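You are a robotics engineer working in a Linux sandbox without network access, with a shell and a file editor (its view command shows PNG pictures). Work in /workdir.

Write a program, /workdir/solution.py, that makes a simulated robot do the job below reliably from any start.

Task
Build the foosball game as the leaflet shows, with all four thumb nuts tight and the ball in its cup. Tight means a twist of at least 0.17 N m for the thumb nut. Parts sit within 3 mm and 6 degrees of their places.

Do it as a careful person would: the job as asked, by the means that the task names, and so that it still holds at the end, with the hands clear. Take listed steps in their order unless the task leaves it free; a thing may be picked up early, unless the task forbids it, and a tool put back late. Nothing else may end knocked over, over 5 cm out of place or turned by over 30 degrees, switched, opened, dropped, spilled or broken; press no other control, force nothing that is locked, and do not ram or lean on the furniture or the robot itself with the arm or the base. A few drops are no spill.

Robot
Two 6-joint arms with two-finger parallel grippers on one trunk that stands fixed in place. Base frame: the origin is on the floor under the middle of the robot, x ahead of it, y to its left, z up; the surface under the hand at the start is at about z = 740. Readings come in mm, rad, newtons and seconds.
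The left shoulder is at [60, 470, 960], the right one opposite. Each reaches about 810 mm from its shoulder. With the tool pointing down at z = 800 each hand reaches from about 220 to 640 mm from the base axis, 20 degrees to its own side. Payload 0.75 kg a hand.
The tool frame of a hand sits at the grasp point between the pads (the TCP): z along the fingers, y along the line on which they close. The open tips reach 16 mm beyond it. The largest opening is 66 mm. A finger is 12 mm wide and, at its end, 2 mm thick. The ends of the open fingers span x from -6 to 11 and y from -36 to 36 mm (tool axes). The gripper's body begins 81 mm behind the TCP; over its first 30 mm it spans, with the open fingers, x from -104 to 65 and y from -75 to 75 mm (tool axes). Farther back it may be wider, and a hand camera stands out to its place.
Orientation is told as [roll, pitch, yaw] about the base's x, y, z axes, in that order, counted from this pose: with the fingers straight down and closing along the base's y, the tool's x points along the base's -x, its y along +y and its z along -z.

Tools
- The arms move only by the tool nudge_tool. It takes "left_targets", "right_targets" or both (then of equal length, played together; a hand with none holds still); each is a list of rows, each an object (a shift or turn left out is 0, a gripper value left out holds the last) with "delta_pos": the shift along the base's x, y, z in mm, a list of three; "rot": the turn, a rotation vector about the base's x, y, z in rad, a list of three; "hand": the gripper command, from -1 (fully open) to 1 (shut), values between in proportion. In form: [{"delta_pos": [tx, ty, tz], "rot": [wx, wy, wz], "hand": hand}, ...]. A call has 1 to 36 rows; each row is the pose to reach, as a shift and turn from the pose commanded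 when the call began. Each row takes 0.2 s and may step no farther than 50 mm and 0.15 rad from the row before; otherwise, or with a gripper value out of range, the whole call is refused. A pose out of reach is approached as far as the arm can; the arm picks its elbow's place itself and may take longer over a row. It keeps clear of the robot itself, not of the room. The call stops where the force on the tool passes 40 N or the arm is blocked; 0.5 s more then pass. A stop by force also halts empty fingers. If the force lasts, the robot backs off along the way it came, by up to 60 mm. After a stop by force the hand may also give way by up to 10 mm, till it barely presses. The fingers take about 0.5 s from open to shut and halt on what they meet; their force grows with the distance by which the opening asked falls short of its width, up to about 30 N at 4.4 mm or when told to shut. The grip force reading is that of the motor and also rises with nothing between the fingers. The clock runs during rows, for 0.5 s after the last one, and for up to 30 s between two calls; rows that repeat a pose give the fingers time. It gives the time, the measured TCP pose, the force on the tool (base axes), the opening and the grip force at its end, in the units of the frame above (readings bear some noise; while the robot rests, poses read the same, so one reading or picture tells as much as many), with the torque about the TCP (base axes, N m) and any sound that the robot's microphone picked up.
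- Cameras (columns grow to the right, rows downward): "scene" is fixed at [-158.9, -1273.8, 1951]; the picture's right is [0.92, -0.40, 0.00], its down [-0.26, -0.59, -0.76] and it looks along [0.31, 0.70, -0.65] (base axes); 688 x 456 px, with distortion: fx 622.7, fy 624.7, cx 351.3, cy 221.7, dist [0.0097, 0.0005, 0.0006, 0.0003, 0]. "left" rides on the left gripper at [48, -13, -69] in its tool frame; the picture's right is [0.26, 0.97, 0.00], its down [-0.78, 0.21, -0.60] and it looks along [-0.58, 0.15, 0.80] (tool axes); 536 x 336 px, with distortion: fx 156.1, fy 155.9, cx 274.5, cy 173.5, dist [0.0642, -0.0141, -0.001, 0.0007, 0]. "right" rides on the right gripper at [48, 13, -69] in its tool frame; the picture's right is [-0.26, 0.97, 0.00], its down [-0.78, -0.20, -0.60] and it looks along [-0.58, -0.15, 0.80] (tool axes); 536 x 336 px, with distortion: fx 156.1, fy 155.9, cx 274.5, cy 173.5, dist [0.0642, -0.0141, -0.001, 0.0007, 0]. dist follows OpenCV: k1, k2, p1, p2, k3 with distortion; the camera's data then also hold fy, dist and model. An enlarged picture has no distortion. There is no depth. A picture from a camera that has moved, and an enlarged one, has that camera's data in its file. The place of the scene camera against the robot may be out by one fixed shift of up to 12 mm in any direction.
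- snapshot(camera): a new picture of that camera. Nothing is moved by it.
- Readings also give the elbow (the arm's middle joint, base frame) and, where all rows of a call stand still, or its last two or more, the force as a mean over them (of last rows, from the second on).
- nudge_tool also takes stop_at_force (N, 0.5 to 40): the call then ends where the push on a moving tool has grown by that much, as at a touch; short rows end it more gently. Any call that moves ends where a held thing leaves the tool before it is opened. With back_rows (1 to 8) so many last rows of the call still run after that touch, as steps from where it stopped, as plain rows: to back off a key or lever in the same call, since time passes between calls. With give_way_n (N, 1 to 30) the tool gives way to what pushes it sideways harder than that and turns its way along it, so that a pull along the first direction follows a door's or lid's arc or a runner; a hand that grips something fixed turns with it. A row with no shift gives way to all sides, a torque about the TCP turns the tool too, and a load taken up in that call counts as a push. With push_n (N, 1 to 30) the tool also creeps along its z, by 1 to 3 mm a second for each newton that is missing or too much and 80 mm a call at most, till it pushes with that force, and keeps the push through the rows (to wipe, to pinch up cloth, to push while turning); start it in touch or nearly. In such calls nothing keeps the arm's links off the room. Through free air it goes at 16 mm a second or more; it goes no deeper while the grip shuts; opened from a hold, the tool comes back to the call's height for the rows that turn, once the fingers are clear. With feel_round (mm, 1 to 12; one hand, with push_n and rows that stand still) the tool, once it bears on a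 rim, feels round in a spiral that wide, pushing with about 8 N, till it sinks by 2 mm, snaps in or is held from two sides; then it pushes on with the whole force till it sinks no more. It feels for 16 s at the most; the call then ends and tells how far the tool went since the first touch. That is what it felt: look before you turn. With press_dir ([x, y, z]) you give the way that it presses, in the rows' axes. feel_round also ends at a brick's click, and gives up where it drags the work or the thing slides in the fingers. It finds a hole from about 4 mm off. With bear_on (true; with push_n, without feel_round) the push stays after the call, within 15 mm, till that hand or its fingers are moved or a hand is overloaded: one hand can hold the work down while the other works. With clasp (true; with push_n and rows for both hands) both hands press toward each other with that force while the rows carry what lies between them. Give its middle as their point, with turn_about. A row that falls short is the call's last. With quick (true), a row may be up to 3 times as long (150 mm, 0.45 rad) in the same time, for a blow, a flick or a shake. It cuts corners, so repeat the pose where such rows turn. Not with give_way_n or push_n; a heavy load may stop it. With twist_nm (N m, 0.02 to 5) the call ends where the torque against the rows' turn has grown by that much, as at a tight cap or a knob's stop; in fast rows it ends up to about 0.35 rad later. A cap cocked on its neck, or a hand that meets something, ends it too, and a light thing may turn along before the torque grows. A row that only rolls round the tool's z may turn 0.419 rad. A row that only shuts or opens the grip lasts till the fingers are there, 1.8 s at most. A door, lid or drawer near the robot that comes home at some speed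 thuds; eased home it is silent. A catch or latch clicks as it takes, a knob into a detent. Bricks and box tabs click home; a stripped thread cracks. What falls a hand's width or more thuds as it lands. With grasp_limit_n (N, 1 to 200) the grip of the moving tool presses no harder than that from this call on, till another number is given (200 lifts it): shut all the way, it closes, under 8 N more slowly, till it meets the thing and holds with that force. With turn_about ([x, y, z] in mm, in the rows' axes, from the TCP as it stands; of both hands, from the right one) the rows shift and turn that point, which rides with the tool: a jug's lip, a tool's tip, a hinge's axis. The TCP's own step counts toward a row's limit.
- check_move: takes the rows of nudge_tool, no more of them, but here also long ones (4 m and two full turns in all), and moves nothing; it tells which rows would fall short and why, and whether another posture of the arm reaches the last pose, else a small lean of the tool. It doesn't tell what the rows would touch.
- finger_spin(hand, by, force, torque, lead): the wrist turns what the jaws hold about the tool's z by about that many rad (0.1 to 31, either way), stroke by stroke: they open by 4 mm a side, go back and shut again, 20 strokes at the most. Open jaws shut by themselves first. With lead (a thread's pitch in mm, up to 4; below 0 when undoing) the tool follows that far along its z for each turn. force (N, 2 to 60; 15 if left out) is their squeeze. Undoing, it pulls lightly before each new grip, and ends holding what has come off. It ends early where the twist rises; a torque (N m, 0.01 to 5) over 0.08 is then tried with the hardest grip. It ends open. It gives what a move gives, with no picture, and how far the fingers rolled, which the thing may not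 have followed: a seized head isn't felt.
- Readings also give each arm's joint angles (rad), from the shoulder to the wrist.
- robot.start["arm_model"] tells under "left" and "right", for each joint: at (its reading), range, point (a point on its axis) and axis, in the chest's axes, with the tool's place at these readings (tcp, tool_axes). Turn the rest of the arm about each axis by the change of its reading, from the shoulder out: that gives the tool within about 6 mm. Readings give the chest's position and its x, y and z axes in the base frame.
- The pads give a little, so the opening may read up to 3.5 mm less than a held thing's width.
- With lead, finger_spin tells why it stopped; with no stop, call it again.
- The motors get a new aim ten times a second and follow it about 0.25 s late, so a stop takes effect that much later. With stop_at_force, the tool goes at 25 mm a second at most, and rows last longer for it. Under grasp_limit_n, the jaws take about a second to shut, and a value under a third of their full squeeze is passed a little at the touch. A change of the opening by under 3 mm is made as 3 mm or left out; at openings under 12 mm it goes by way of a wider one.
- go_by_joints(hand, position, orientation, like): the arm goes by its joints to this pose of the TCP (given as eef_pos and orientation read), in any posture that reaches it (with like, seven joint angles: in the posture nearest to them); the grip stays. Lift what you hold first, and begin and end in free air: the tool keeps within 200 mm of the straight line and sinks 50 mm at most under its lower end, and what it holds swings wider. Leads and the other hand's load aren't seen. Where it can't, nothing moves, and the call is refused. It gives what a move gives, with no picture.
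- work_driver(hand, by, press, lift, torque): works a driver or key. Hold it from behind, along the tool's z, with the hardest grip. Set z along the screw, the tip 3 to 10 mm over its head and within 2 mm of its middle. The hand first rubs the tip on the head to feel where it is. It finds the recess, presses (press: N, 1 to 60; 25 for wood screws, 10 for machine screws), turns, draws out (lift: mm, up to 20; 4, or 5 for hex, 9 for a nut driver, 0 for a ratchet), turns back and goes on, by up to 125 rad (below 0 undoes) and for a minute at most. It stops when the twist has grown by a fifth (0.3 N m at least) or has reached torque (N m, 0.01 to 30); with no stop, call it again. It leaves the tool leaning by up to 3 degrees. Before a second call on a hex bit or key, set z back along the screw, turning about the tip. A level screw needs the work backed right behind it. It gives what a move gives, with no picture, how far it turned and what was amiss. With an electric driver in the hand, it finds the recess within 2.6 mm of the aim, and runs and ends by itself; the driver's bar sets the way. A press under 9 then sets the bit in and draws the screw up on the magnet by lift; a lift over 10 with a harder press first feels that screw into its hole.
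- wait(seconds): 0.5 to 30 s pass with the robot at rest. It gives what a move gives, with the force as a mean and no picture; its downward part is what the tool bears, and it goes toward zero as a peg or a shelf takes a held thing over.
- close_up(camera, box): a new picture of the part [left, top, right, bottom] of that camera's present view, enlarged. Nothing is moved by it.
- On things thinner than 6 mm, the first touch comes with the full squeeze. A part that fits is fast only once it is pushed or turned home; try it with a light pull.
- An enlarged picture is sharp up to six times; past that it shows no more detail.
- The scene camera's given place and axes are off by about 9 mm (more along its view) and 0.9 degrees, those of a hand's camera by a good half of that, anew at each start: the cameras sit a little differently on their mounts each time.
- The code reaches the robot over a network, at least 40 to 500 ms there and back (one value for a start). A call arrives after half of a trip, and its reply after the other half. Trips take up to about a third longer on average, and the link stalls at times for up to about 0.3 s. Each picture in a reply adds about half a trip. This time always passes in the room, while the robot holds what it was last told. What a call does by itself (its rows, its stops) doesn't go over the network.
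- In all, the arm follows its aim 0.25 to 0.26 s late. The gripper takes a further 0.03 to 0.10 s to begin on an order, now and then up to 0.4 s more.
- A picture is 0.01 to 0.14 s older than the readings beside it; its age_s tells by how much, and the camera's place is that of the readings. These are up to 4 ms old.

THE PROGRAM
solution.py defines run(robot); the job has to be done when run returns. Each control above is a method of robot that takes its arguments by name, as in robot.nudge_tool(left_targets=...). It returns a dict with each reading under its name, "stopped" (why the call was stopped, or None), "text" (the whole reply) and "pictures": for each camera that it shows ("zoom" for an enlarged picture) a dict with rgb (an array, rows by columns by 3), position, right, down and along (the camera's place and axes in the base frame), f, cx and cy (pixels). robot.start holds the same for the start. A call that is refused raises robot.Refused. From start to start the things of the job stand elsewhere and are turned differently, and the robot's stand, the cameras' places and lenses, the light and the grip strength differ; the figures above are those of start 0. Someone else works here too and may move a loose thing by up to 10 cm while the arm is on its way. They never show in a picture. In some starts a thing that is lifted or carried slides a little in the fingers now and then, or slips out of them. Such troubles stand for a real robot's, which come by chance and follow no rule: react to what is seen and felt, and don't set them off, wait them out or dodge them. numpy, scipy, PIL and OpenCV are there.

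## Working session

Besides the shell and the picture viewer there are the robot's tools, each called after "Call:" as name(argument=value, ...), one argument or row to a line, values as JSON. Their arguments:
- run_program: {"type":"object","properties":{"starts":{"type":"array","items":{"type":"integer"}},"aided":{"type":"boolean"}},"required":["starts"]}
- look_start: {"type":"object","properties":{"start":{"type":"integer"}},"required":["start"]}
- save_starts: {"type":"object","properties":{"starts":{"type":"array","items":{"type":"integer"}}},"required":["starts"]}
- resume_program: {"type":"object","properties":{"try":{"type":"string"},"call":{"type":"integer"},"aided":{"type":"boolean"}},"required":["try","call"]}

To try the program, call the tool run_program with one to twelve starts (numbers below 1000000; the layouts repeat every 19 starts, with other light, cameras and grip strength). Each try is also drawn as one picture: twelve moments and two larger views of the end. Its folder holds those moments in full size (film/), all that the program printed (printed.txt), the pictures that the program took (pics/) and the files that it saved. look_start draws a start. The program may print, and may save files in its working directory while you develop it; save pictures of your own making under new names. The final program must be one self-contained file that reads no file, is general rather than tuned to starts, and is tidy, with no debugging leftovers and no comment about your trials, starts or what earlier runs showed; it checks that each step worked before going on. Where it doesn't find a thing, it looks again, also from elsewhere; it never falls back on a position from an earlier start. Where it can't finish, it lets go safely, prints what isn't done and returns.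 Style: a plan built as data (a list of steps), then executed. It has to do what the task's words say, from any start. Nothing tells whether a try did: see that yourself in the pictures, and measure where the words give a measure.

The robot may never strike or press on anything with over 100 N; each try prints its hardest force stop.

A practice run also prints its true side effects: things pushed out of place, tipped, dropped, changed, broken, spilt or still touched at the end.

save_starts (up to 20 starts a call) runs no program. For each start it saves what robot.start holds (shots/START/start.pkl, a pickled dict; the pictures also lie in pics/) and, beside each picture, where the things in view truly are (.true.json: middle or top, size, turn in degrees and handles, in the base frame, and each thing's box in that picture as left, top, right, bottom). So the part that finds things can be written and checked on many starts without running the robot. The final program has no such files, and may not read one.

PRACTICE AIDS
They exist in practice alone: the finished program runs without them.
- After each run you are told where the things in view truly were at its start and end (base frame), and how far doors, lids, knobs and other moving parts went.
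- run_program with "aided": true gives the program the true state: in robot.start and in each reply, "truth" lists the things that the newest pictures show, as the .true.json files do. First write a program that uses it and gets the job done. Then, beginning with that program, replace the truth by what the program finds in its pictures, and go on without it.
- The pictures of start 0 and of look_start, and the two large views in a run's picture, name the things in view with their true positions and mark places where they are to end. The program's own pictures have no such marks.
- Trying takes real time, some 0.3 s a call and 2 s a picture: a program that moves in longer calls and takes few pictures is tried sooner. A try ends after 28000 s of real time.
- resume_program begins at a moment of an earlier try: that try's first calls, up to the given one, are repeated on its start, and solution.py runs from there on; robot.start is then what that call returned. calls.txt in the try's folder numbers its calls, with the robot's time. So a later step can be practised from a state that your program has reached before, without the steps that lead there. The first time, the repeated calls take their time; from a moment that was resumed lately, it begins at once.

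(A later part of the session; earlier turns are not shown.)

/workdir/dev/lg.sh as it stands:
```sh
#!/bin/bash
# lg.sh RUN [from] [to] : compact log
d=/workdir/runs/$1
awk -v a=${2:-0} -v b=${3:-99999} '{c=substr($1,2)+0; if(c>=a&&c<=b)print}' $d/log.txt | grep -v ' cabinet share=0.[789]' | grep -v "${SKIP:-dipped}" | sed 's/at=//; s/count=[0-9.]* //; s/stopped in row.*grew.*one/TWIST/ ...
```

```bash
cd /workdir; cat src/h_arm.py src/m_scout.py
```

```text
# ---------------------------------------------------------------- an arm with its camera

OPEN = 66.0
MIRROR = np.diag([1.0, -1.0, 1.0, 1.0])
DEAD_BAND = np.array([0.12, 0.15, 0.13, 0.17, 0.22, 0.16]) * DEG
DROOP, DRAG = 1.5 * DEG, 0.9 * DEG
ROW_SHIFT, ROW_TURN, CALL_ROWS = 48.0, 0.145, 36
DIP, BASE_GIVE, ASTRAY = 7.0, 14.0, 6 * DEG
WORKING_POSTURE = np.array([0.0, -0.5, 1.0, 0.0, 1.1, 0.0])
ERROR_SIZES = np.r_[[0.3 * DEG] * 3, [1.5] * 3, [2 * DEG] * 6, [1.0 * DEG] * 3, [0.8 * DEG] * 3, [6.0, 6.0, 9.0]]


class Trouble(Exception):
    """Something did not go as planned; the step may be tried again."""


class Arm:
    """Moves one hand in true coordinates.

    The readings are off by `errors`: a twist of the base, six joint offsets, the give of
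    three joints under weight, and a twist of the camera on its mount.
    """

    def __init__(self, robot, side):
        self.robot, self.side, self.sign = robot, side, 1 if side == "left" else -1
        self.link = Linkage(robot.start["arm_model"][side], robot.start["chest position"])
        self.lens = {key: value for key, value in robot.start["pictures"][side].items() if key != "rgb"}
        self.blank = View(robot.start["pictures"][side])
        self.errors, self.error_doubt = np.zeros(len(ERROR_SIZES)), np.diag(ERROR_SIZES ** 2)
        self.slack, self.bias, self.tint = np.zeros(6), np.zeros(6), np.zeros(3)
        self.note(robot.start)
        self.aim = self.halt()
        self.given_mount = inverse(self.link.tool(self.read)) @ self.blank.pose

    def note(self, reply):
        side = self.side
        tool = pose(reply[f"{side}_eef_pos"], Rotation.from_euler("xyz", reply[f"{side}_orientation"]).as_matrix() @ DOWN)
        self.read = self.link.angles(tool) + self.slack
        self.opening, self.reply, self.just_read = float(reply[f"{side}_opening"]), reply, True
        return reply

    # From readings to true poses and back.

    @property
    def base(self):
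        shoulder = pose(self.link.shoulder)
        return moved(shoulder, self.errors[:6]) @ inverse(shoulder)

    @property
    def mount(self):
        return moved(self.given_mount, self.errors[15:])

    def offsets(self, read):
        give = np.zeros(6)
        give[[1, 2, 4]] = self.errors[12:15] * self.link.sag(read)[[1, 2, 4]]
        return self.errors[6:12] + give

    def tool_at(self, read):
        return self.base @ self.link.tool(read + self.offsets(read))

    @property
    def tool(self):
        return self.tool_at(self.read)

    def reading_for(self, tool):
        angles = self.link.angles(inverse(self.base) @ tool)
        return angles - self.offsets(angles - self.errors[6:12])

    def levers(self, read, point):
        """The twist that each error gives to something at this point that rides on the camera."""
        tool, axes, points = self.link.chain(read + self.offsets(read))
        base, tool = self.base, self.base @ tool

        def hinges(directions, through):
            return np.vstack([directions.T, np.cross(directions, point - through).T])

        def slides(directions):
            return np.vstack([np.zeros((3, 3)), directions.T])

        joints = hinges(axes @ base[:3, :3].T, apply(base, points))
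        return np.hstack([hinges(np.eye(3), self.link.shoulder), slides(np.eye(3)), joints,
                          (joints * self.link.sag(read))[:, [1, 2, 4]],
                          hinges(tool[:3, :3].T, (tool @ self.mount)[:3, 3]), slides(tool[:3, :3].T)])

    def doubt(self, point):
        """How far off something at this point may appear in the camera."""
        levers = self.levers(self.read, point)
        return levers @ self.error_doubt @ levers.T + spread(0.3, 1.2, about=self.tool[:3, 3] - point)

    # Pictures.

    def fingers(self, shape=FINGER_SHADOW):
        return [(shape, flip @ pose(EY * self.opening / 2)) for flip in (np.eye(4), MIRROR)]

    def look(self, points=None):
        """A view from the hand's camera, enlarged on these points."""
        if points is None:
            picture = self.robot.snapshot(camera=self.side)["pictures"][self.side]
        else:
            picture = self.robot.close_up(camera=self.side, box=self.frame(points))["pictures"]["zoom"]
        view = View(picture)
        read = self.link.angles(view.pose @ inverse(self.given_mount))
        if self.just_read:
            self.slack = self.slack + read - self.read
        self.read, self.just_read = read, False
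        view.read, view.pose, view.tint = read, self.tool @ self.mount, self.tint
        view.fingers = [(shape, inverse(self.mount) @ place) for shape, place in self.fingers()]
        return view

    def frame(self, points):
        """The box of the camera's picture that holds these points."""
        size = self.blank.size
        local = apply(inverse(self.tool @ self.mount), points)
        flat = np.clip(local[:, :2] / np.maximum(local[:, 2:], 15), -1.8, 1.8)
        squares = np.minimum((flat ** 2).sum(1, keepdims=True), 3)
        k1, k2 = np.asarray(self.lens.get("dist", (0, 0)))[:2]
        pixels = np.clip(flat * (1 + k1 * squares + k2 * squares ** 2) * self.blank.f + self.blank.centre, 0, size)
        low, high = pixels.min(0), pixels.max(0)
        half = size / 2 * np.clip(((high - low + 8) / size).max(), 1 / 6, 0.98)
        middle = np.clip((low + high) / 2, half, size - half)
        return [float(v) for v in (*(middle - half), *(middle + half))]

    # Moves.

    def lead(self, read, way):
        """How far the command has to run ahead of joints that move this way."""
        sag = self.link.sag(read)
        return way * (DEAD_BAND + DRAG * np.abs(sag)) - DROOP * sag + self.bias

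    def halt(self):
        """What the robot commands at the start and after a stop: the pose it is in, with its weight made up for."""
        return self.read - DROOP * self.link.sag(self.read)

    def take_command(self):
        """Tells the robot outright to hold the hand where it is; rows only tell it shifts from what it commands."""
        self.aim, side = self.link.bounded(self.halt()), self.side
        tool = self.link.tool(self.aim)
        with contextlib.suppress(self.robot.Refused):
            self.note(self.robot.go_by_joints(hand=side, position=tool[:3, 3].tolist(), like=self.reply[f"{side}_joint angles"],
                                              orientation=Rotation.from_matrix(tool[:3, :3] @ DOWN).as_euler("xyz").tolist()))

    def learn(self, miss):
        self.bias = np.clip(self.bias - miss, -3 * DEG, 3 * DEG)

    def follow(self, path, opening=None, free=True, **options):
        """Leads the joints through these readings. In free air, what they miss corrects later commands."""
        track = np.vstack([self.read, path])
        ways = np.clip((track[1:] - track[np.maximum(np.arange(len(path)) - 2, 0)]) / (0.04 * DEG), -1, 1)
        self.command([read + self.lead(read, way) for read, way in zip(path, ways)], opening, **options)
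        if not free:
            return
        stray = np.abs(self.aim - self.halt()).max()
        record("followed" if stray > 3 * DEG else "tow", None, stray=(self.aim - self.halt()) / DEG * [DEG, DEG, DEG, 1, 1, 1])
        if stray > ASTRAY:
            self.take_command()
            self.bias = np.zeros(6)
            raise Trouble(f"the {self.side} hand did not get where it was sent")
        self.learn(np.where(np.abs(ways[-1]) == 1, 0.4, 0) * (self.read - path[-1]))

    def rows(self, before, after):
        """Aims from one to another, in steps that are short enough for a row each."""
        step = difference(self.link.tool(after), self.link.tool(before))
        count = math.ceil(max(norm(step[:3]) / ROW_TURN, norm(step[3:]) / ROW_SHIFT))
        if count <= 1:
            return [after]
        marks = np.linspace(before, after, count + 1)
        return [row for pair in zip(marks, marks[1:]) for row in self.rows(*pair)]

    def nudge(self, targets, **options):
        try:
            return self.note(self.robot.nudge_tool(**{f"{self.side}_targets": targets}, **options))
        except self.robot.Refused as refusal:
            raise Trouble(f"a move of the {self.side} arm was refused: {refusal}") from refusal

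    def command(self, aims, opening=None, **options):
        aims = [self.link.bounded(aim) for aim in aims]
        rows = [row for pair in zip([self.aim] + aims, aims) for row in self.rows(*pair)]
        for first in range(0, len(rows), CALL_ROWS):
            chunk, origin = rows[first:first + CALL_ROWS], self.link.tool(self.aim)
            steps = [difference(self.link.tool(aim), origin) for aim in chunk]
            targets = [{"delta_pos": step[3:].tolist(), "rot": step[:3].tolist()} for step in steps]
            if opening is not None:
                targets[0]["hand"] = float(np.clip(1 - 2 * opening / OPEN, -1, 1))
            reply = self.nudge(targets, **options)
            self.aim = chunk[-1].copy()
            if reply["stopped"] or "out of reach" in reply["text"]:
                self.take_command()
                if reply["stopped"] or np.abs(self.aim - chunk[-1]).max() > ASTRAY / 2:
                    raise Trouble(f"the {self.side} arm was stopped: {reply['stopped'] or 'out of reach'}")

    def line(self, start, end, step=40.0):
        """Readings along a straight line between two tool poses."""
        twist = difference(end, start)
        count = int(max(norm(twist[3:]) / step, norm(twist[:3]) / min(0.13, step * 0.01))) + 1
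        return list(np.unwrap([self.reading_for(moved(start, twist * k / count)) for k in range(count + 1)], axis=0)[1:])

    def arc(self, start, end):
        """Readings along the way on which all joints turn evenly between two tool poses."""
        a, b = self.reading_for(start), self.reading_for(end)
        marks = [self.link.tool(a + (b - a) * share) for share in np.linspace(0, 1, 9)]
        steps = np.array([difference(p, q) for p, q in zip(marks[1:], marks)])
        count = int(8 * max(np.linalg.norm(steps[:, :3], axis=1).max() / 0.135,
                            np.linalg.norm(steps[:, 3:], axis=1).max() / 42)) + 1
        return [a + (b - a) * (k + 1) / count for k in range(count)]

    def glide(self, tool, step=40.0, **options):
        self.follow(self.line(self.tool, tool, step), **options)

    def grip(self, opening, **options):
        self.command([self.aim], opening, **options)

    def sweep(self, tool, **options):
        self.follow(self.arc(self.tool, tool), **options)

    def relax(self):
        """Takes the strain out of the joints, so that the hand won't spring when it lets go."""
        self.command([self.read + self.lead(self.read, 0)])

    def slope(self, tool, way):
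        """How the readings change for each mm that the hand goes this way from a pose."""
        return wrap(self.reading_for(tool) - self.reading_for(shifted(tool, -5 * way))) / 5

    def dip(self, tool, way=-EZ):
        """Backs off and comes to a pose along `way`, with every joint from the same side each time.

        Friction then repeats itself, so what one dip misses corrects the next.
        """
        if norm(tool[:3, 3] - self.tool[:3, 3]) > 40 or turns_from(tool, self.tool) > 20 * DEG:
            raise Trouble(f"the {self.side} hand is not near its aim")
        goal, slope = self.line(self.tool, tool)[-1], self.slope(tool, way)
        side = np.where(slope > -0.01 * DEG, 1.0, -1.0)
        slant = side * np.maximum(np.abs(slope), 0.045 * DEG)
        back = DIP + (self.tool[:3, 3] - tool[:3, 3]) @ way
        stages = [(read, -side * (np.abs(slope) > 0.01 * DEG))
                  for read in self.line(self.tool, shifted(self.tool, -way * back), 8) * int(back > 0)]
        stages += [(goal - slant * DIP, -side)] * 2 + [(goal - slant * left, side) for left in (4.5, 2.5, 0.9, 0)]
        self.command([read + self.lead(read, ways) for read, ways in stages])
        record("dipped", None, miss=difference(self.tool, tool), joints=(self.read - goal) / DEG * [DEG, DEG, DEG, 1, 1, 1], side=side.astype(int).tolist(), bias=self.bias / DEG * [DEG, DEG, DEG, 1, 1, 1])
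        miss = norm(self.tool[:3, 3] - tool[:3, 3])
        if miss > 17:
            self.relax()
            raise Trouble(f"the {self.side} hand is held up")
        self.learn(np.interp(miss, (1.5, 4, 7, 20), (0.4, 0.75, 0.75, 0.25)) * (self.read - goal))

    def sink(self, depth, way=-EZ, step=1.7):
        """Goes on after a dip, or with a negative depth comes back, without looking at the readings."""
        origin = self.link.tool(self.aim)
        way = way @ self.base[:3, :3]
        depths = np.linspace(0, depth, math.ceil(abs(depth) / step) + 1)[1:]
        self.command([self.link.angles(shifted(origin, way * d)) for d in depths])

    def haul(self, tool):
        """Drags something along a line in short stages; each makes up for part of what the joints gave before."""
        path = self.line(self.tool, tool, 9)
        strain = np.zeros(6)
        strain[0] = BASE_GIVE * (path[-1] - self.read)[0] / max(norm((tool - self.tool)[:3, 3]), 5)
        for count, read in enumerate(path + [path[-1]] * 3):
            aim = read + self.lead(read, np.clip((read - self.read) / (0.4 * DEG), -1, 1)) + strain
            self.command([(self.aim + aim) / 2, aim])
            record("hauled", None, miss=difference(self.tool, self.tool_at(read)), strain=strain / DEG * [DEG, DEG, DEG, 1, 1, 1], opening=self.opening)
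            strain += 0.45 * (read - self.read)
            if count >= len(path) - 1 and norm((tool - self.tool)[:3, 3]) < 5:
                break

    def roll(self, angle, step, sink=0.0, **options):
        """Turns the wrist alone, in rows of `step`, while the hand sinks a little."""
        origin, count, targets = self.link.tool(self.aim), math.ceil(abs(angle) / step), []
        for share in np.arange(1, count + 1) / count:
            end = shifted(origin @ flat_pose(0, 0, 0, angle * share), -EZ * sink * share)
            change = difference(end, origin)
            targets.append({"delta_pos": change[3:].tolist(), "rot": change[:3].tolist()})
        reply = self.nudge(targets, **options)
        self.aim = self.halt() if reply["stopped"] else self.link.angles(end)
        if "out of reach" in reply["text"]:
            self.take_command()
        return reply

    # Reach.

    def room(self, tools):
        """How well one pose or an array of them can be reached, roughly in mm to spare."""
        return self.link.room(self.link.angles(inverse(self.base) @ tools) - self.offsets(WORKING_POSTURE))

    def within_reach(self, tool, pull=0.0):
        """The pose, drawn toward the shoulder by `pull` and as much more as its reach needs."""
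        inward = unit((self.link.shoulder - self.link.wrist(tool)) * [1, 1, 0])
        while norm(self.link.wrist(shifted(tool, inward * pull)) - self.link.shoulder) > self.link.longest and pull < 400:
            pull += 2
        return shifted(tool, inward * pull)


# ---------------------------------------------------------------- getting about and looking
< truncated lines 295-320 >
....., None]).sum(1)
        counts = counts + seen.sum(1)
    scores, middles = np.linalg.norm(steps, axis=1) / counts, depths.mean(1)
    inner = middles[scores >= max(0.6 * scores.max(), min(0.25, scores.max()))].max()
    best = np.argmax(scores * (np.abs(middles - inner) < 14))
    record("edge", None, normal=normals[best], offset=offsets[best], gap=gaps[best], score=scores[best], top=scores.max())
    return np.r_[normals[best, :2], offsets[best]] if scores[best] > 0.2 else np.r_[inward[:2], (feet @ inward).min()]


def mesh_of(view, place, side):
    """How much fine pattern a view shows on the wide face of a goal at x = 16 * side."""
    face = grid([15.0 * side], np.arange(-18, 18, 0.4), np.arange(12, 34, 0.4))
    shown = view.sample(view.project(apply(place, face))[0].reshape(90, -1, 2))[..., 2]
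    return float(np.median(np.abs(cv2.GaussianBlur(shown, (0, 0), 1.0) - cv2.GaussianBlur(shown, (0, 0), 4.0))))


class Scout:
    """Moves the arms through free air, and keeps the list of what is on the table true by looking.

    Glare can spoil a thing's edges; `leniency` is how much weaker a match than usual is accepted.
    """

    def __init__(self, robot):
        self.arms = [Arm(robot, side) for side in ("left", "right")]
        self.table, self.parked = Table(flat_pose(*OVERVIEWS[0], TABLE)), set()
        self.leniency = 0.0

    def park(self, arm):
        if arm not in self.parked:
            arm.follow(route(arm, pose(PARKING * (1, arm.sign, 1), DOWN), self.table.relief()))
            self.parked.add(arm)

    def go(self, arm, goal, load=None, opening=None):
        """Brings a hand to a pose over all that stands about, once the other hand is out of the way."""
        self.park(self.arms[1 - self.arms.index(arm)])
        self.parked.discard(arm)
        bulk = () if load is None else [apply(load.hold, load.thing.kind.bulk)]
        arm.follow(route(arm, goal, self.table.relief(load and load.thing), *bulk), opening)

    def face(self, points, distance, arms=None, directions=None, blockers=()):
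        """Turns a camera on these points, from above unless directions are given; tells whose it is, or None."""
        target, relief, offers = points.mean(0), self.table.relief(), []
        for arm in arms or self.arms:
            outward = unit((target - arm.link.shoulder) * (1, 1, 0))
            slants = [outward * math.sin(angle * DEG) - EZ * math.cos(angle * DEG) for angle in range(0, 60, 11)]
            cost, tool = viewpoint(arm, points, distance, slants if directions is None else directions, relief, blockers)
            offers.append((cost + 0.17 * (arm in self.parked), arm, tool))
        _, arm, tool = min(offers, key=lambda offer: offer[0])
        if tool is None:
            return None
        self.go(arm, tool, opening=OPEN)
        return arm

    # The cabinet.

    def spot_cabinet(self):
        """Finds the cabinet without knowing where it is."""
        for x, y in [self.table.cabinet.pose[:2, 3], *OVERVIEWS]:
            area = patch_at((x, y, TABLE + 30), 220, 220)
            arm = self.face(area, 400)
            if arm:
                view = arm.look(area)
                quality, place = find(built(tuple(self.table.seated)), [Colours(view)], [], within(area.mean(0), 400), (0,))
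                record("spot", view, [(CABINET, place)] * (place is not None), quality=quality)
                if quality > 0.42:
                    return self.table.move_cabinet(levelled(place, TABLE))
        raise Trouble("the cabinet is not to be seen")

    def sight_cabinet(self, arm, views, shift=3.0):
        """The cabinet's pose as this hand sees it; it may have moved by about `shift`."""
        table = self.table
        doubt = arm.doubt(table.cabinet.pose[:3, 3]) + spread((0, 0, shift / 2.5), (shift, shift, 0))
        found = fit(views, CABINET, table.cabinet.pose, doubt, table.bodies(table.cabinet))
        record("cabinet", views, [(CABINET, found.pose)], share=found.share, count=found.count)
        if found.share < 0.4 - 0.6 * self.leniency or found.count < 30:
            raise Trouble("the cabinet is not where it was")
        table.move_cabinet(levelled(found.pose, TABLE))
        return found.pose

    def anchored(self, views, cabinet):
        """The views that show the cabinet at this pose, moved so that they show it where the table has it."""
        for view in views:
            view.pose = self.table.cabinet.pose @ inverse(cabinet) @ view.pose
        return views

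    def locate_cabinet(self):
        """Looks at the cabinet from above, and for it if it has been moved; gives the views."""
        for shift in (8.0, 15.0):
            arm = self.face(self.table.cabinet.corners(), 290)
            try:
                if arm:
                    views = [arm.look(self.table.cabinet.corners(15))]
                    return self.anchored(views, self.sight_cabinet(arm, views, shift))
            except Trouble:
                pass
            self.spot_cabinet()
        raise Trouble("the cabinet is not to be seen")

    def calibrate(self):
        for _ in range(3):
            self.spot_cabinet()
            calibration = Calibration(self.arms, self.table.cabinet.pose)
            for arm in sorted(self.arms, key=lambda a: a in self.parked):
                self.go(arm, calibration.stance(arm, *STANCES[0]))
                if not calibration.measure(arm):
                    break
            else:
                return self.table.move_cabinet(calibration.cabinet)
        raise Trouble("the cameras could not be calibrated")

    # The loose things.

    def scan(self, tiles):
        """Views of the table on both sides of the cabinet, and wide ones from near it."""
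        views, wide = [], []
        for arm in sorted(self.arms, key=lambda a: a in self.parked):
            for x, y in tiles:
                area = patch_at(self.table.cabinet.pose[:3, 3] + (x, arm.sign * y, 5), 260, 140)
                if self.face(area, 430, [arm]):
                    views.append(arm.look(area))
                    record("tile", views[-1])
                    if y < 200:
                        wide.append(arm.look())
        return views, wide

    def scan_nooks(self):
        """Views of the places in and round the cabinet that its walls hide from most sides."""
        cabinet, views = self.table.cabinet, []
        slants = [turn(EZ * heading * DEG) @ (lean, 0, -1) for lean in (0.25, 0.7) for heading in range(0, 360, 45)]
        for middle, (x, y) in sorted(NOOKS, key=lambda nook: apply(cabinet.pose, nook[0])[1]):
            area = apply(cabinet.pose, middle + grid((-x, 0, x), (-y, 0, y), [0]))
            slants.sort(key=lambda slant: slant @ (area.mean(0) - cabinet.middle))
            arm = self.face(area, 260, directions=slants[:12], blockers=self.table.bodies())
            if arm:
                views.append(arm.look(patch_at(area.mean(0), 120, 120)))
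                record("nook", views[-1])
        return views, []

    def survey(self, kinds):
        """Finds a loose thing of each of these kinds, and all that stands about.

        The large things come first: they tell where the table ends, and so where small ones can be.
        """
        table, views, wide, centre = self.table, [], [], self.table.cabinet.pose[:3, 3]
        table.loose = []
        for tiles in (*TILES, None):
            more, wider = self.scan(tiles) if tiles else self.scan_nooks()
            views, wide = views + more, wide + wider
            if not table.fixtures:
                quality, place = find(LEAFLET, [Colours(view) for view in wide], [table.cabinet.body], within(centre + EX * 300, 330))
                record("found", None, kind=LEAFLET.name, quality=quality, pose=place)
                table.fixtures = [Thing(LEAFLET, place)] if quality > 0.35 else []
            colours = [Colours(view, table.masks()) for view in views]
            for c, thing in itertools.product(colours, table.assembly + table.loose):
                c.claim(*thing.body)
            for large in (True, False):
                if large and not table.seated:
                    table.borders = NO_BORDERS
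                missing = Counter(kinds) - Counter(thing.kind for thing in table.loose)
                table.loose += find_all([kind for kind in missing.elements() if kind.large == large], colours, table.bodies(),
                                        lambda kind: table.odds(kind, centre, 700), 0 if tiles else len(more))
                self.find_boards(colours)
                if not table.seated:
                    table.borders = [border(wide, table, EX), border(views, table, EY), border(views, table, -EY)]
                    table.loose = [thing for thing in table.loose if table.bears(thing.middle)]
            if len(table.loose) == len(kinds):
                break

    def find_boards(self, colours):
        """Finds the rack under the rods and the tray under the other parts.

        Glare on the table can pass for a board, so the rails on their rests give further guesses for the tray.
        """
        table = self.table
        rails = [levelled(place, TABLE) for thing in table.loose if thing.kind is RAIL for place in thing.pose @ RAIL.twins]
        for kind, hints in ((RACK, []), (TRAY, [rail @ pose(-EY * y) for rail in rails for y in RAIL_RESTS if rail[0, 0] > 0.7])):
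            hints += [thing.pose for thing in table.fixtures if thing.kind is kind]
            table.fixtures = [thing for thing in table.fixtures if thing.kind is not kind]
            on_it = [t.middle for t in table.loose if (t.kind in RODS.values()) == (kind is RACK)]
            middle, known = np.median(on_it + [hint[:3, 3] for hint in hints] or [table.cabinet.middle], axis=0), table.bodies()
            nearest = sorted(colours, key=lambda c: norm(c.view.eye - middle) - 1e3 * in_sight([c], kind, pose(middle)))[:3]
            offers = [judge(kind, nearest, hint, spread((0.4, 0.4, 2), (8, 8, 2), hint), known) for hint in hints]
            quality, place = max(offers + [find(kind, colours, known, within(middle, 160))], key=lambda offer: offer[0])
            record("found", None, kind=kind.name, quality=quality, pose=place)
            table.fixtures += [Thing(kind, place)] if quality > 0.25 else []

    def refit(self, views, thing, doubt, weakest=0.0):
        """Fits a thing anew; gives the share of its edges that show, or 0 if the views or the worst of them show too few."""
        kind, known = thing.kind, self.table.bodies(thing)
        first = fit(views, kind.shape, thing.pose, doubt + kind.sway(thing.pose), known)
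        places = [first.pose @ guise for guise in kind.guises if first.share < 0.68]
        others = [fit(views, kind.shape, place, loose_doubt(kind, place, 12, 2.5, views[0].eye), known) for place in places]
        found = max([first] + others, key=lambda offer: offer.share + 0.09 * (offer is first))
        record(thing.kind.name, views, [(thing.kind.shape, found.pose)], share=found.share, count=found.count, weakest=found.weakest)
        if found.share < 0.44 - self.leniency or found.weakest < weakest - self.leniency or found.count < 12:
            return 0.0
        thing.pose = min(found.pose @ kind.twins, key=lambda twin: turns_from(twin, thing.pose))
        return found.share

    def recognise(self, views, thing, radius, sure):
        """Fits a loose thing anew and, unless that is `sure`, looks for it within a radius; tells whether it shows."""
        table, kind, known, eye = self.table, thing.kind, self.table.bodies(thing), views[0].eye
        colours = [Colours(view, table.masks()) for view in views]
        for c, other in itertools.product(colours, table.assembly + table.loose):
            if other is not thing and other.kind.key == kind.key:
                c.claim(*other.body)
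        quality, place = judge(kind, colours, thing.pose, loose_doubt(kind, thing.pose, 6, 5, eye), known)
        quality *= in_sight(colours, kind, place) > 0.7
        record("kept", views, [(kind.shape, place)], kind=kind, quality=quality)
        if quality < sure:
            anew = find(kind, colours, known, table.odds(kind, thing.middle, radius), ALL_LEVELS)
            quality, place = max((quality + 0.03, place), anew, key=lambda offer: offer[0])
            record("refound", views, [(kind.shape, place)], kind=kind, quality=quality)
        if quality < 0.57 - 0.6 * self.leniency:
            return False
        thing.pose = place
        if kind.guises:
            self.refit(views, thing, loose_doubt(kind, place, 1, 0.5, eye) + spread(0, EX * 12 * kind.shape.slender, place))
        thing.pose = shifted(thing.pose, (eye - thing.middle) * table.sunken(thing) / (eye[2] - thing.middle[2]))
        return True

    def inspect(self, thing):
        """Takes two near looks at a loose thing and its neighbours, and looks for it if it has been moved."""
        table, kind = self.table, thing.kind
        for margin in (35, 150):
            area = thing.corners(margin) * (1, 1, 0) + EZ * thing.middle[2]
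            arm = self.face(area, np.clip(110 + 0.7 * kind.shape.reach + 1.3 * margin, 170, 360), blockers=table.bodies(thing))
            if not arm:
                continue
            views = [arm.look(area)]
            self.go(arm, beside(arm, arm.tool, 45, table.relief()))
            views.append(arm.look(area))
            if self.recognise(views, thing, kind.shape.reach + margin, 0.8):
                for other in table.loose:
                    if other is not thing and all(view.shows(view.project(other.corners())[0], 0).all() for view in views):
                        self.recognise(views, other, other.kind.shape.reach + 10, 0.68)
                return self.orient_goal(thing) if kind is GOAL else None
        table.loose.remove(thing)
        table.phantoms.append(thing)
        raise Trouble(f"the {kind.name} is not where it was")

    def orient_goal(self, goal):
        """From above a goal looks the same both ways round: its wide faces tell which one has the net."""
        meshes = {}
        for side in SIDES:
            face = apply(goal.pose, grid([16.0 * side], (-22, 22), (14, 46)))
            directions = [turn(EZ * aside * DEG) @ goal.pose[:3, :3] @ (-side * math.sin(angle * DEG), 0, -math.cos(angle * DEG))
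                          for angle in (42, 32, 55) for aside in (0, -25, 25)]
            arm = self.face(face, 170, directions=directions, blockers=self.table.bodies(goal))
            if arm:
                view = arm.look(goal.corners(12))
                self.refit([view], goal, loose_doubt(GOAL, goal.pose, 2, 2.5, view.eye))
                meshes[side] = mesh_of(view, goal.pose, side)
                record("mesh", view, [goal.body], side=side, mesh=meshes[side])
        if meshes.get(-1, 0.01) > meshes.get(1, 0.01):
            goal.pose = goal.pose @ spins(2)[1]
```

```bash
cd /workdir; W=190 SKIP='zzz' dev/lg.sh 057_start74 1480 1640 | grep -v 'hauled' | tail -75
```

```text
c1513 t2389 dipped miss=[ 0.02 0.51 -0.46 -1.63 0.5 -2.77] joints=[0.04 0.23 0.09 0.14 0.09 0.49] side=[1, 1, 1, 1, -1, 1] bias=[-0.11 0.19 -0.9 0. 0.59 0.04]
c1513 t2389 close in miss=[-0.02 -1.64 2.87]
c1515 t2391 shut opening=15.20 miss=[ 0.01 0.62 -0.46 -1.05 -1.59 1.72]
c1518 t2393 #402 blue score bar s=0.75 weakest=0.66 (628.2,-272.4,778.7|-93 t4)
c1521 t2398 #403 blue score bar s=0.67 weakest=0.67 (372.4,-17.7,852.7|-69 t3)
c1524 t2401 #405 blue score bar s=0.72 weakest=0.72 (370.1,-18.9,842.3|-69 t1)
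c1526 t2404 dipped miss=[ 0.33 -0.28 -0.1 2.1 0.09 0.55] joints=[-0.17 -0.06 0.03 0.03 -0.39 -0.13] side=[1, 1, 1, 1, -1, -1] bias=[-0.13 -0.03 -0.38 -0.05 0.07 -0.09]
c1526 t2404 dip aim=[0. 0. 0.] tried=[ 0.6 2.16 0 ] height=3.14
c1527 t2406 dipped miss=[ 0.01 -0.25 -0.08 0.66 0.2 -0.19] joints=[ 0.03 0. 0.02 -0.2 -0.22 0.15] side=[1, 1, 1, 1, -1, -1] bias=[-0.05 0 -0.39 -0.06 0.27 -0.03]
c1527 t2406 dip aim=[0. 0. 0.] tried=[ 0.07 0.79 0 ] height=2.27
c1528 t2408 peck height=-1.33 offset=[-0.45 0.79 0 ]
c1530 t2408 #407 blue score bar s=0.68 weakest=0.65 (371.0,-18.8,829.9|-69 t0)
c1530 t2408 seen height=-0.62 offset=[-0.72 0.48 0. ]
c1531 t2411 dipped miss=[ 0.04 0.1 0.07 -0.4 -0.24 -0.46] joints=[-0.02 -0.02 0.15 0.12 -0.07 -0.15] side=[1, 1, 1, 1, -1, -1] bias=[-0.06 0 -0.4 0.02 0.35 -0.09]
c1531 t2411 dip aim=[ 0.32 -0.25 0. ] tried=[ 0.38 -0.76 0. ] height=2.07
c1532 t2413 peck height=-3.59 offset=[ 0.2 -0.64 0. ]
c1534 t2413 #409 blue score bar s=0.70 weakest=0.68 (370.5,-19.9,827.0|-69 t0)
c1534 t2413 seen height=-3.93 offset=[ 0.22 -0.21 0. ]
c1544 t2424 #413 blue score bar s=0.67 weakest=0.61 (371.3,-20.2,821.8|-69 t1)
c1544 t2424 seated miss=[[-0.1, -0.1, -0.6], [-0.1, 0.2, 0.2]]
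c1544 t2424 CHECKPOINT done=13 cpu=317
c1544 t2424 series total=41.85 series=[]
c1546 t2431 reviewed goal s=0.79 shows=True
c1546 t2431 reviewed goal s=0.000 shows=False
c1546 t2431 reviewed red keeper rod s=0.73 shows=True
c1546 t2431 reviewed red forward rod s=0.67 shows=True
c1546 t2431 reviewed blue forward rod s=0.79 shows=True
c1546 t2431 reviewed blue keeper rod s=0.75 shows=True
c1546 t2431 reviewed rail s=0.92 shows=True
c1546 t2431 reviewed rail s=0.88 shows=True
c1546 t2431 reviewed blue score bar s=0.80 shows=True
c1550 t2438 #415 kept red score bar q=0.73 (585.0,-270.5,747.6|87 t7)
c1550 t2438 #416 refound red score bar q=0.76 (585.0,-270.5,747.6|87 t7)
c1550 t2438 trouble text=no hand can bring a red score bar to its seat
c1555 t2452 series total=56.68 series=[]
c1557 t2455 reviewed goal s=0.77 shows=True
c1557 t2455 reviewed goal s=0.98 shows=True
c1557 t2455 reviewed red keeper rod s=0.74 shows=True
c1557 t2455 reviewed red forward rod s=0.71 shows=True
c1557 t2455 reviewed blue forward rod s=0.77 shows=True
c1557 t2455 reviewed blue keeper rod s=0.70 shows=True
c1557 t2455 reviewed rail s=0.91 shows=True
c1557 t2455 reviewed rail s=0.92 shows=True
c1557 t2455 reviewed blue score bar s=0.83 shows=True
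c1561 t2463 #419 kept red score bar q=0.76 (585.2,-270.5,747.0|87 t7)
c1561 t2463 #420 refound red score bar q=0.79 (585.2,-270.5,747.0|87 t7)
c1561 t2463 leg arm=right cost=19.21 last=False start=(581.8,-298.7,763.0|95 t46) end=(449.1,95.1,848.9|21 t45)
c1566 t2478 #421 red score bar s=0.79 weakest=0.71 (582.4,-271.1,746.8|87 t1)
c1569 t2483 dipped miss=[ 0.19 -0.15 -0.39 1. -1.17 0.39] joints=[-0.18 -0.05 0.14 0.37 -0.19 -0.18] side=[1, 1, -1, 1, -1, 1] bias=[-0.07 -0.07 -0.27 0.24 0.04 0.21]
c1569 t2483 close in miss=[-0.47 1.17 -1.07]
c1571 t2486 shut opening=14.90 miss=[ 0.29 -0.11 -0.64 2.51 -0.95 -0.03]
c1574 t2488 #422 red score bar s=0.76 weakest=0.76 (583.7,-270.2,773.1|-92 t4)
c1578 t2501 #423 red score bar s=0.64 weakest=0.63 (473.5,106.3,855.9|-161 t3)
c1580 t2505 dipped miss=[ 0.2 0.07 -0.4 1.14 0.26 -0.34] joints=[-0.06 0.37 -0.66 0.14 0.31 0.14] side=[1, 1, 1, -1, -1, 1] bias=[-0.16 -0.19 -0.3 0.01 0.2 -0.06]
c1589 t2525 #425 kept red score bar q=0.70 (477.0,106.0,836.4|-160 t3)
c1589 t2525 #426 refound red score bar q=0.75 (477.4,104.7,835.2|20 t4)
c1589 t2525 leg arm=left cost=5.59 last=True start=(448.2,94.8,847.2|23 t36) end=(623.5,109.4,833.9|-69 t36)
c1595 t2543 #427 red score bar s=0.68 weakest=0.66 (476.0,106.0,835.6|20 t2)
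c1598 t2548 dipped miss=[-0.51 -0.4 -0.2 -0.61 -0.99 0.14] joints=[-0.13 -0.28 0.58 0.41 -0.73 -0.69] side=[1, 1, 1, 1, -1, -1] bias=[-0.22 0.19 -1.06 -0.13 0.9 0.39]
c1598 t2548 close in miss=[-0.58 0.87 -0.68]
c1600 t2551 shut opening=16.70 miss=[ 0.02 -0.18 -0.23 -2.02 0.5 -4.03]
c1604 t2554 #428 red score bar s=0.78 weakest=0.77 (466.7,116.3,850.3|20 t8)
c1605 t2556 reply stopped=stopped in row 4 (left hand): the force on the tool passed its limit at 40 N (the readings are from after the stop); the commanded pose is now the measured one soun
c1606 t2557 trouble text=the left arm was stopped: stopped in row 4 (left hand): the force on the tool passed its limit at 40 N (the readings are from after the stop); the commanded pose is 
c1608 t2561 reply stopped=stopped in row 4 (left hand): the force on the tool passed its limit at 40 N (the readings are from after the stop); the commanded pose is now the measured one soun
c1609 t2562 trouble text=the left arm was stopped: stopped in row 4 (left hand): the force on the tool passed its limit at 40 N (the readings are from after the stop); the commanded pose is 
c1613 t2568 #429 red score bar s=0.55 weakest=0.55 (400.3,411.8,773.9|97 t4)
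c1613 t2568 #430 red score bar s=0.77 weakest=0.76 (401.1,411.2,772.3|98 t9)
c1615 t2572 dipped miss=[-0.31 -0.33 -0.28 2.1 -1.61 2.06] joints=[-0.05 -0.29 -0.2 -0.01 -0.07 0.26] side=[1, 1, -1, 1, -1, -1] bias=[-0.04 -0.18 -0.72 -0.03 0.61 0.21]
c1624 t2586 #431 cabinet s=0.24 (490.3,28.3,739.0|-161 t0)
c1627 t2596 #432 spot q=0.56 (473.2,80.1,738.1|-160 t1)
c1629 t2600 series total=34.28 series=[[4, 30, 4], [4, 120, 5]]
c1636 t2619 dipped miss=[-0.38 -0.19 -0.16 0.72 -1.01 1.14] joints=[ 0.05 -0.09 0 -0.3 -0.31 0.26] side=[1, 1, -1, 1, -1, 1] bias=[-0.04 0.31 -0.78 -0.07 0.36 -0.01]
c1636 t2619 close in miss=[ 1.27 0.97 -0.82]
c1638 t2622 pin opening=4.70
```

```bash
cd /workdir; cat src/j_table.py; sed -n 1,32p src/m_scout.py
```

```text
# ---------------------------------------------------------------- what stands where

CELL, MAP_ORIGIN, MAP_SIZE = 2.0, np.array([60.0, -800.0]), np.array([480, 800])
STAND_FRONT, STAND_TOP = 175.0, 825.0
NO_BORDERS = ((1, 0, STAND_FRONT),)


@functools.lru_cache(maxsize=80)
def stamp(shape, packed_pose):
    """The cells of the map under a body, and its heights there."""
    place = np.frombuffer(packed_pose).reshape(4, 4)
    corners = (apply(place, shape.corners)[:, :2] - MAP_ORIGIN) / CELL
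    low = np.clip(corners.min(0).astype(int), 0, MAP_SIZE - 1)
    high = np.clip(corners.max(0).astype(int) + 2, low + 1, MAP_SIZE)
    heights = from_above(shape, place, grid(*map(np.arange, low, high)) * CELL + MAP_ORIGIN)[0]
    return tuple(map(slice, low, high)), heights.reshape(high - low).astype(np.float32)


def inset(borders, x, y):
    """How far points are within the table's borders, each of which is a normal and an offset."""
    return functools.reduce(np.minimum, (a * x + b * y - offset for a, b, offset in borders))


class Relief:
    """The height of the highest thing over each spot."""

    def __init__(self, bodies, borders=NO_BORDERS):
        heights = np.full(MAP_SIZE, TABLE, np.float32)
        xs, ys = (low + CELL * np.arange(size, dtype=np.float32) for low, size in zip(MAP_ORIGIN, MAP_SIZE))
        heights[inset(borders, xs[:, None], ys) < 0] = 0
        heights[xs < STAND_FRONT] = STAND_TOP
        for shape, place in bodies:
            cells, tops = stamp(shape, place.tobytes())
            heights[cells] = np.maximum(heights[cells], tops)
        self.layers = {0: heights}

    def layer(self, margin):
        """The greatest height within a margin of each spot; with a margin below 0, the least."""
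        if margin not in self.layers:
            disc = cv2.getStructuringElement(cv2.MORPH_ELLIPSE, (2 * int(abs(margin) / CELL) + 1,) * 2)
            self.layers[margin] = (cv2.dilate if margin > 0 else cv2.erode)(self.layers[0], disc)
        return self.layers[margin]

    def under(self, points, margin=0):
        x, y = np.moveaxis(np.clip((points[..., :2] - MAP_ORIGIN) / CELL + 0.5, 0, MAP_SIZE - 1).astype(int), -1, 0)
        return self.layer(margin)[x, y]

    def gap(self, points, margin=0):
        """How high the lowest of each set of points is over what lies under it."""
        return (points[..., 2] - self.under(points, margin)).min(-1)


class Table:
    """All that is known to be on the table, and its borders."""

    def __init__(self, cabinet):
        self.cabinet, self.borders = Thing(FRAME, cabinet), NO_BORDERS
        self.fixtures, self.loose, self.seated, self.phantoms = [], [], {}, []

    @property
    def assembly(self):
        return [self.cabinet, *self.seated.values()]

    def bodies(self, *without):
        return [thing.body for thing in self.assembly + self.fixtures + self.loose if thing not in without]

    def masks(self):
        """The leaflet's pictures must not be taken for parts."""
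        return [thing.body for thing in self.fixtures if thing.kind is LEAFLET]

    def relief(self, *without):
        return Relief(self.bodies(*without), self.borders)

    def bears(self, points):
        return inset(self.borders, points[..., 0], points[..., 1]) > 0

    def odds(self, kind, centre, radius):
        """The odds for a thing to rest at points within a radius; they are less where one was looked for in vain."""
        relief, overhang = self.relief(*self.loose), 100 * (kind.shape.reach > 30)

        def at(points):
            lowest, highest, level = relief.under(points, -12), relief.under(points, 16), points[..., 2]
            odds = 1.0 * within(centre, radius)(points) * self.bears(points) * (level > lowest - 18) * (level < highest + 30 + overhang)
            for thing in self.phantoms:
                odds = odds * np.where(within(thing.middle, 20 * (thing.kind is kind))(points), 0.8, 1)
            return odds

        return at

    def sunken(self, thing):
        """How deep a thing seems to be in the table or the tray, where it cannot be."""
        corners = apply(thing.pose, thing.kind.shape.corners)
        lowest = corners[corners[:, 2] < corners[:, 2].min() + 1.5]
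        ground = min(np.median(self.relief(*self.loose).under(lowest)), TABLE + BOARD)
        return max(0.0, ground - lowest[:, 2].min())

    def inside(self):
        """The loose things that lie in or on the cabinet."""
        local = inverse(self.cabinet.pose)
        return [t for t in self.loose if (np.abs(apply(local, t.middle) - (0, 0, 100)) < (147, 85, 75)).all()]

    def move_cabinet(self, place):
        change = place @ np.linalg.inv(self.cabinet.pose)
        for thing in self.assembly + self.inside():
            thing.pose = change @ thing.pose


# ---------------------------------------------------------------- the gripper's bulk

def finger_points():
    """Points on both shut fingers, tips first."""
    points = []
    for z in (16, 12, 7, 0, -8, -18, -30, -44, -60, -76):
        share = min((16 - z) / 60, 1)
        xs = np.linspace(-2.5 - 20 * share, 8 + 14 * share, 3 + int(3 * share))
        points += [(x, s * (0.1 + y), z) for x in xs for y in (4.7 * share, 1.7 + 23.3 * share) for s in SIDES]
    return np.array(points)


FINGER_POINTS, TIP_POINTS = finger_points(), 12
BODY_POINTS = np.vstack([
    grid(np.linspace(-25, 25, 4), np.linspace(-75, 75, 10), [-75]), grid((38, 52, 66), (-36, -12, 12, 36), (-65, -92)),
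    grid(np.linspace(-110, -50, 5), (-25, 0, 25), [-89]), grid([-110], (-25, 0, 25), (-112, -135)),
    grid((-40, 0, 40), (-40, 0, 40), (-135, -180, -230))])
GRAZE = 8.0
PAD, CAMERA = np.array([2.7, 0.0, 16.0]), np.array([48.0, 0.0, -69.0])


def carried(tools, points):
    """Points in the tool's frame (one set, or a set for each), at each of these tool poses."""
    return points @ np.swapaxes(tools[..., :3, :3], -1, -2) + tools[..., None, :3, 3]


def opened(openings):
    return FINGER_POINTS + np.sign(FINGER_POINTS * EY) * np.asarray(openings, float)[..., None, None] / 2


BULK = np.vstack([opened(OPEN)[::3], opened(OPEN)[:TIP_POINTS], BODY_POINTS])


def cramped(tools):
    """Whether the hand would be so near the robot's own stand that it isn't let go there."""
    near = tools[..., 0, 3] < STAND_FRONT + 260
    bulk = carried(tools[near], BULK)
    near[near] = ((bulk[..., 0] < STAND_FRONT + 14) & (bulk[..., 2] < STAND_TOP + 12)).any(-1)
    return near


def snags(relief, tools, openings):
    """What it costs that the gripper comes near other things at these poses; inf where it would strike them."""
    fingers = carried(tools, opened(openings))
    cost = sum(price * (relief.gap(fingers, margin) < 0.3) for margin, price in ((0, GRAZE), (2, 1.8), (4, 0.6), (8, 0.25)))
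    strikes = (relief.gap(fingers[:, :TIP_POINTS]) < 0.3) | (relief.gap(fingers) < -14)
    return np.where(strikes | (relief.gap(carried(tools, BODY_POINTS), 8) < 2), np.inf, cost)


def roomiest(arm, tools, relief):
    """The first of these poses that the open hand reaches well clear of everything; else the best of them."""
    tools = np.array([arm.within_reach(tool) for tool in tools])
    return tools[np.argmax(np.minimum(relief.gap(carried(tools, BULK), 8), 6) + np.minimum(arm.room(tools), 0) - 50 * cramped(tools))]


def beside(arm, tool, distance, relief):
    """A pose at one side of this one, from which a second look tells how far away things are."""
    sides = sorted(SIDES, key=lambda side: -min(arm.room(tool @ pose(EY * side * distance)), 20))
    return roomiest(arm, [shifted(tool @ pose(EY * side * distance), EZ * rise) for rise in (5, 25, 45) for side in sides], relief)


def route(arm, goal, relief, load=np.zeros((0, 3))):
    """Readings along a way to a tool pose: straight up, across no higher than needed, to a halt, and straight down."""
    start, bulk = arm.tool, np.vstack([BULK, opened(0)[:TIP_POINTS], load])

    def column(tool, level, pull):
        heights = np.linspace(0, max(0.0, level - tool[2, 3]), int(max(0.0, level - tool[2, 3]) / 25) + 2)
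        return [arm.within_reach(shifted(tool, EZ * h), pull * (h == heights[-1])) for h in heights[1:]]

    for pull, rise in itertools.product((0, 90), range(0, 260, 25)):
        level = min(start[2, 3], goal[2, 3]) + rise
        up, down = column(start, level, pull), column(goal, level, pull)
        across = arm.arc(up[-1], down[-1])
        tools = [up[-1]] + [arm.tool_at(read) for read in across]
        tools = np.array(tools + [between(a, b, 0.5) for a, b in zip(tools, tools[1:])])
        if relief.gap(carried(tools, bulk), 16).min() > 16 + 0.05 * np.abs(load).max(initial=0):
            rising, sinking = ([arm.reading_for(tool) for tool in part] for part in (up, down[-2::-1] + [goal]))
            before = (rising + across)[-2]
            braking = [before + (across[-1] - before) * share for share in (0.55, 0.85, 1, 1)]
            return rising + across[:-1] + braking + sinking
    raise Trouble(f"there is no free way for the {arm.side} arm")


def viewpoint(arm, points, distance, directions, relief, bodies=()):
    """The cost of the best tool pose from which the camera sees these points along one of the directions, and the pose.

    Earlier directions are preferred. The fingers hide the lower part of the picture.
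    """
    target, best = points.mean(0), (np.inf, None)
    for rank, direction in enumerate(unit(directions)):
        eye = target - distance * direction
        rays = unit(points - eye)
        hidden = (cast(bodies, eye, rays)[0] < np.linalg.norm(points - eye, axis=1) - 25).mean()
        cameras = pose(eye, swing(EZ, direction)) @ spins(24) @ pose(rotation=turn(-EX * 30 * DEG))
        tools = cameras @ inverse(arm.mount)
        x, y, z = np.moveaxis(rays @ cameras[:, :3, :3], -1, 0)
        missed = ((np.abs(x) > 1.6 * z) | (y < -1.07 * z) | (y > -0.2 * z)).mean(1)
        swung = np.abs(arm.link.angles(tools)[:, 5] - arm.read[5])
        costs = 0.1 * rank + 3 * missed + 3 * hidden + 0.02 * swung
        costs[(arm.room(tools) < 4) | (relief.gap(carried(tools, BULK), 16) < 20)] = np.inf
        if costs.min() < best[0]:
            best = costs.min(), tools[costs.argmin()]
    return best


# ---------------------------------------------------------------- getting about and looking

PARKING = np.array([250.0, 520.0, 1020.0])
OVERVIEWS = ((500, 0), (500, 200), (500, -200), (620, 0), (380, 0))
TILES = (((-20, 0), (-20, 180), (-20, 330), (-20, 480)),
         ((-170, 130), (130, 130), (130, 360), (-170, 360), (-20, 630)))
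NOOKS = ([((s * 75, t * 105, 8), (70, 12)) for s in SIDES for t in SIDES] + [((s * 175, 0, 8), (18, 85)) for s in SIDES]
         + [((s * 65, 0, PITCH_LEVEL + 8), (60, 60)) for s in SIDES])


def patch_at(point, half_x, half_y):
    return np.asarray(point, float) + block((-half_x, -half_y, 0), (half_x, half_y, 0))


def border(views, table, inward):
    """An edge of the table: the innermost long straight edge beyond all the large things that stand on it."""
    along = np.cross(EZ, inward)
    feet = np.vstack([thing.corners() for thing in [table.cabinet] + table.fixtures + table.loose if thing.kind.large])
    gaps, slopes = grid(np.arange(14, 290, 3.0), np.arange(-0.14, 0.141, 0.014)).T
    normals, marks = inward - np.outer(slopes, along), np.arange((feet @ along).min(), (feet @ along).max(), 20)
    offsets = (normals @ feet.T).min(1) - gaps
    depths = offsets[:, None] + np.outer(slopes, marks)
    points, steps, counts = depths[..., None] * inward + np.outer(marks, along) + EZ * TABLE, np.zeros((len(gaps), 3)), 6.0
    for view in views:
        before, after = (view.project(points + inward * side)[0] for side in (-6, 6))
        seen = view.shows(before) & view.shows(after)
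        steps = steps + (np.tanh((view.sample(after) - view.sample(before)) / 0.3) * seen[..., None]).sum(1)
        counts = counts + seen.sum(1)
    scores, middles = np.linalg.norm(steps, axis=1) / counts, depths.mean(1)
    inner = middles[scores >= max(0.6 * scores.max(), min(0.25, scores.max()))].max()
```

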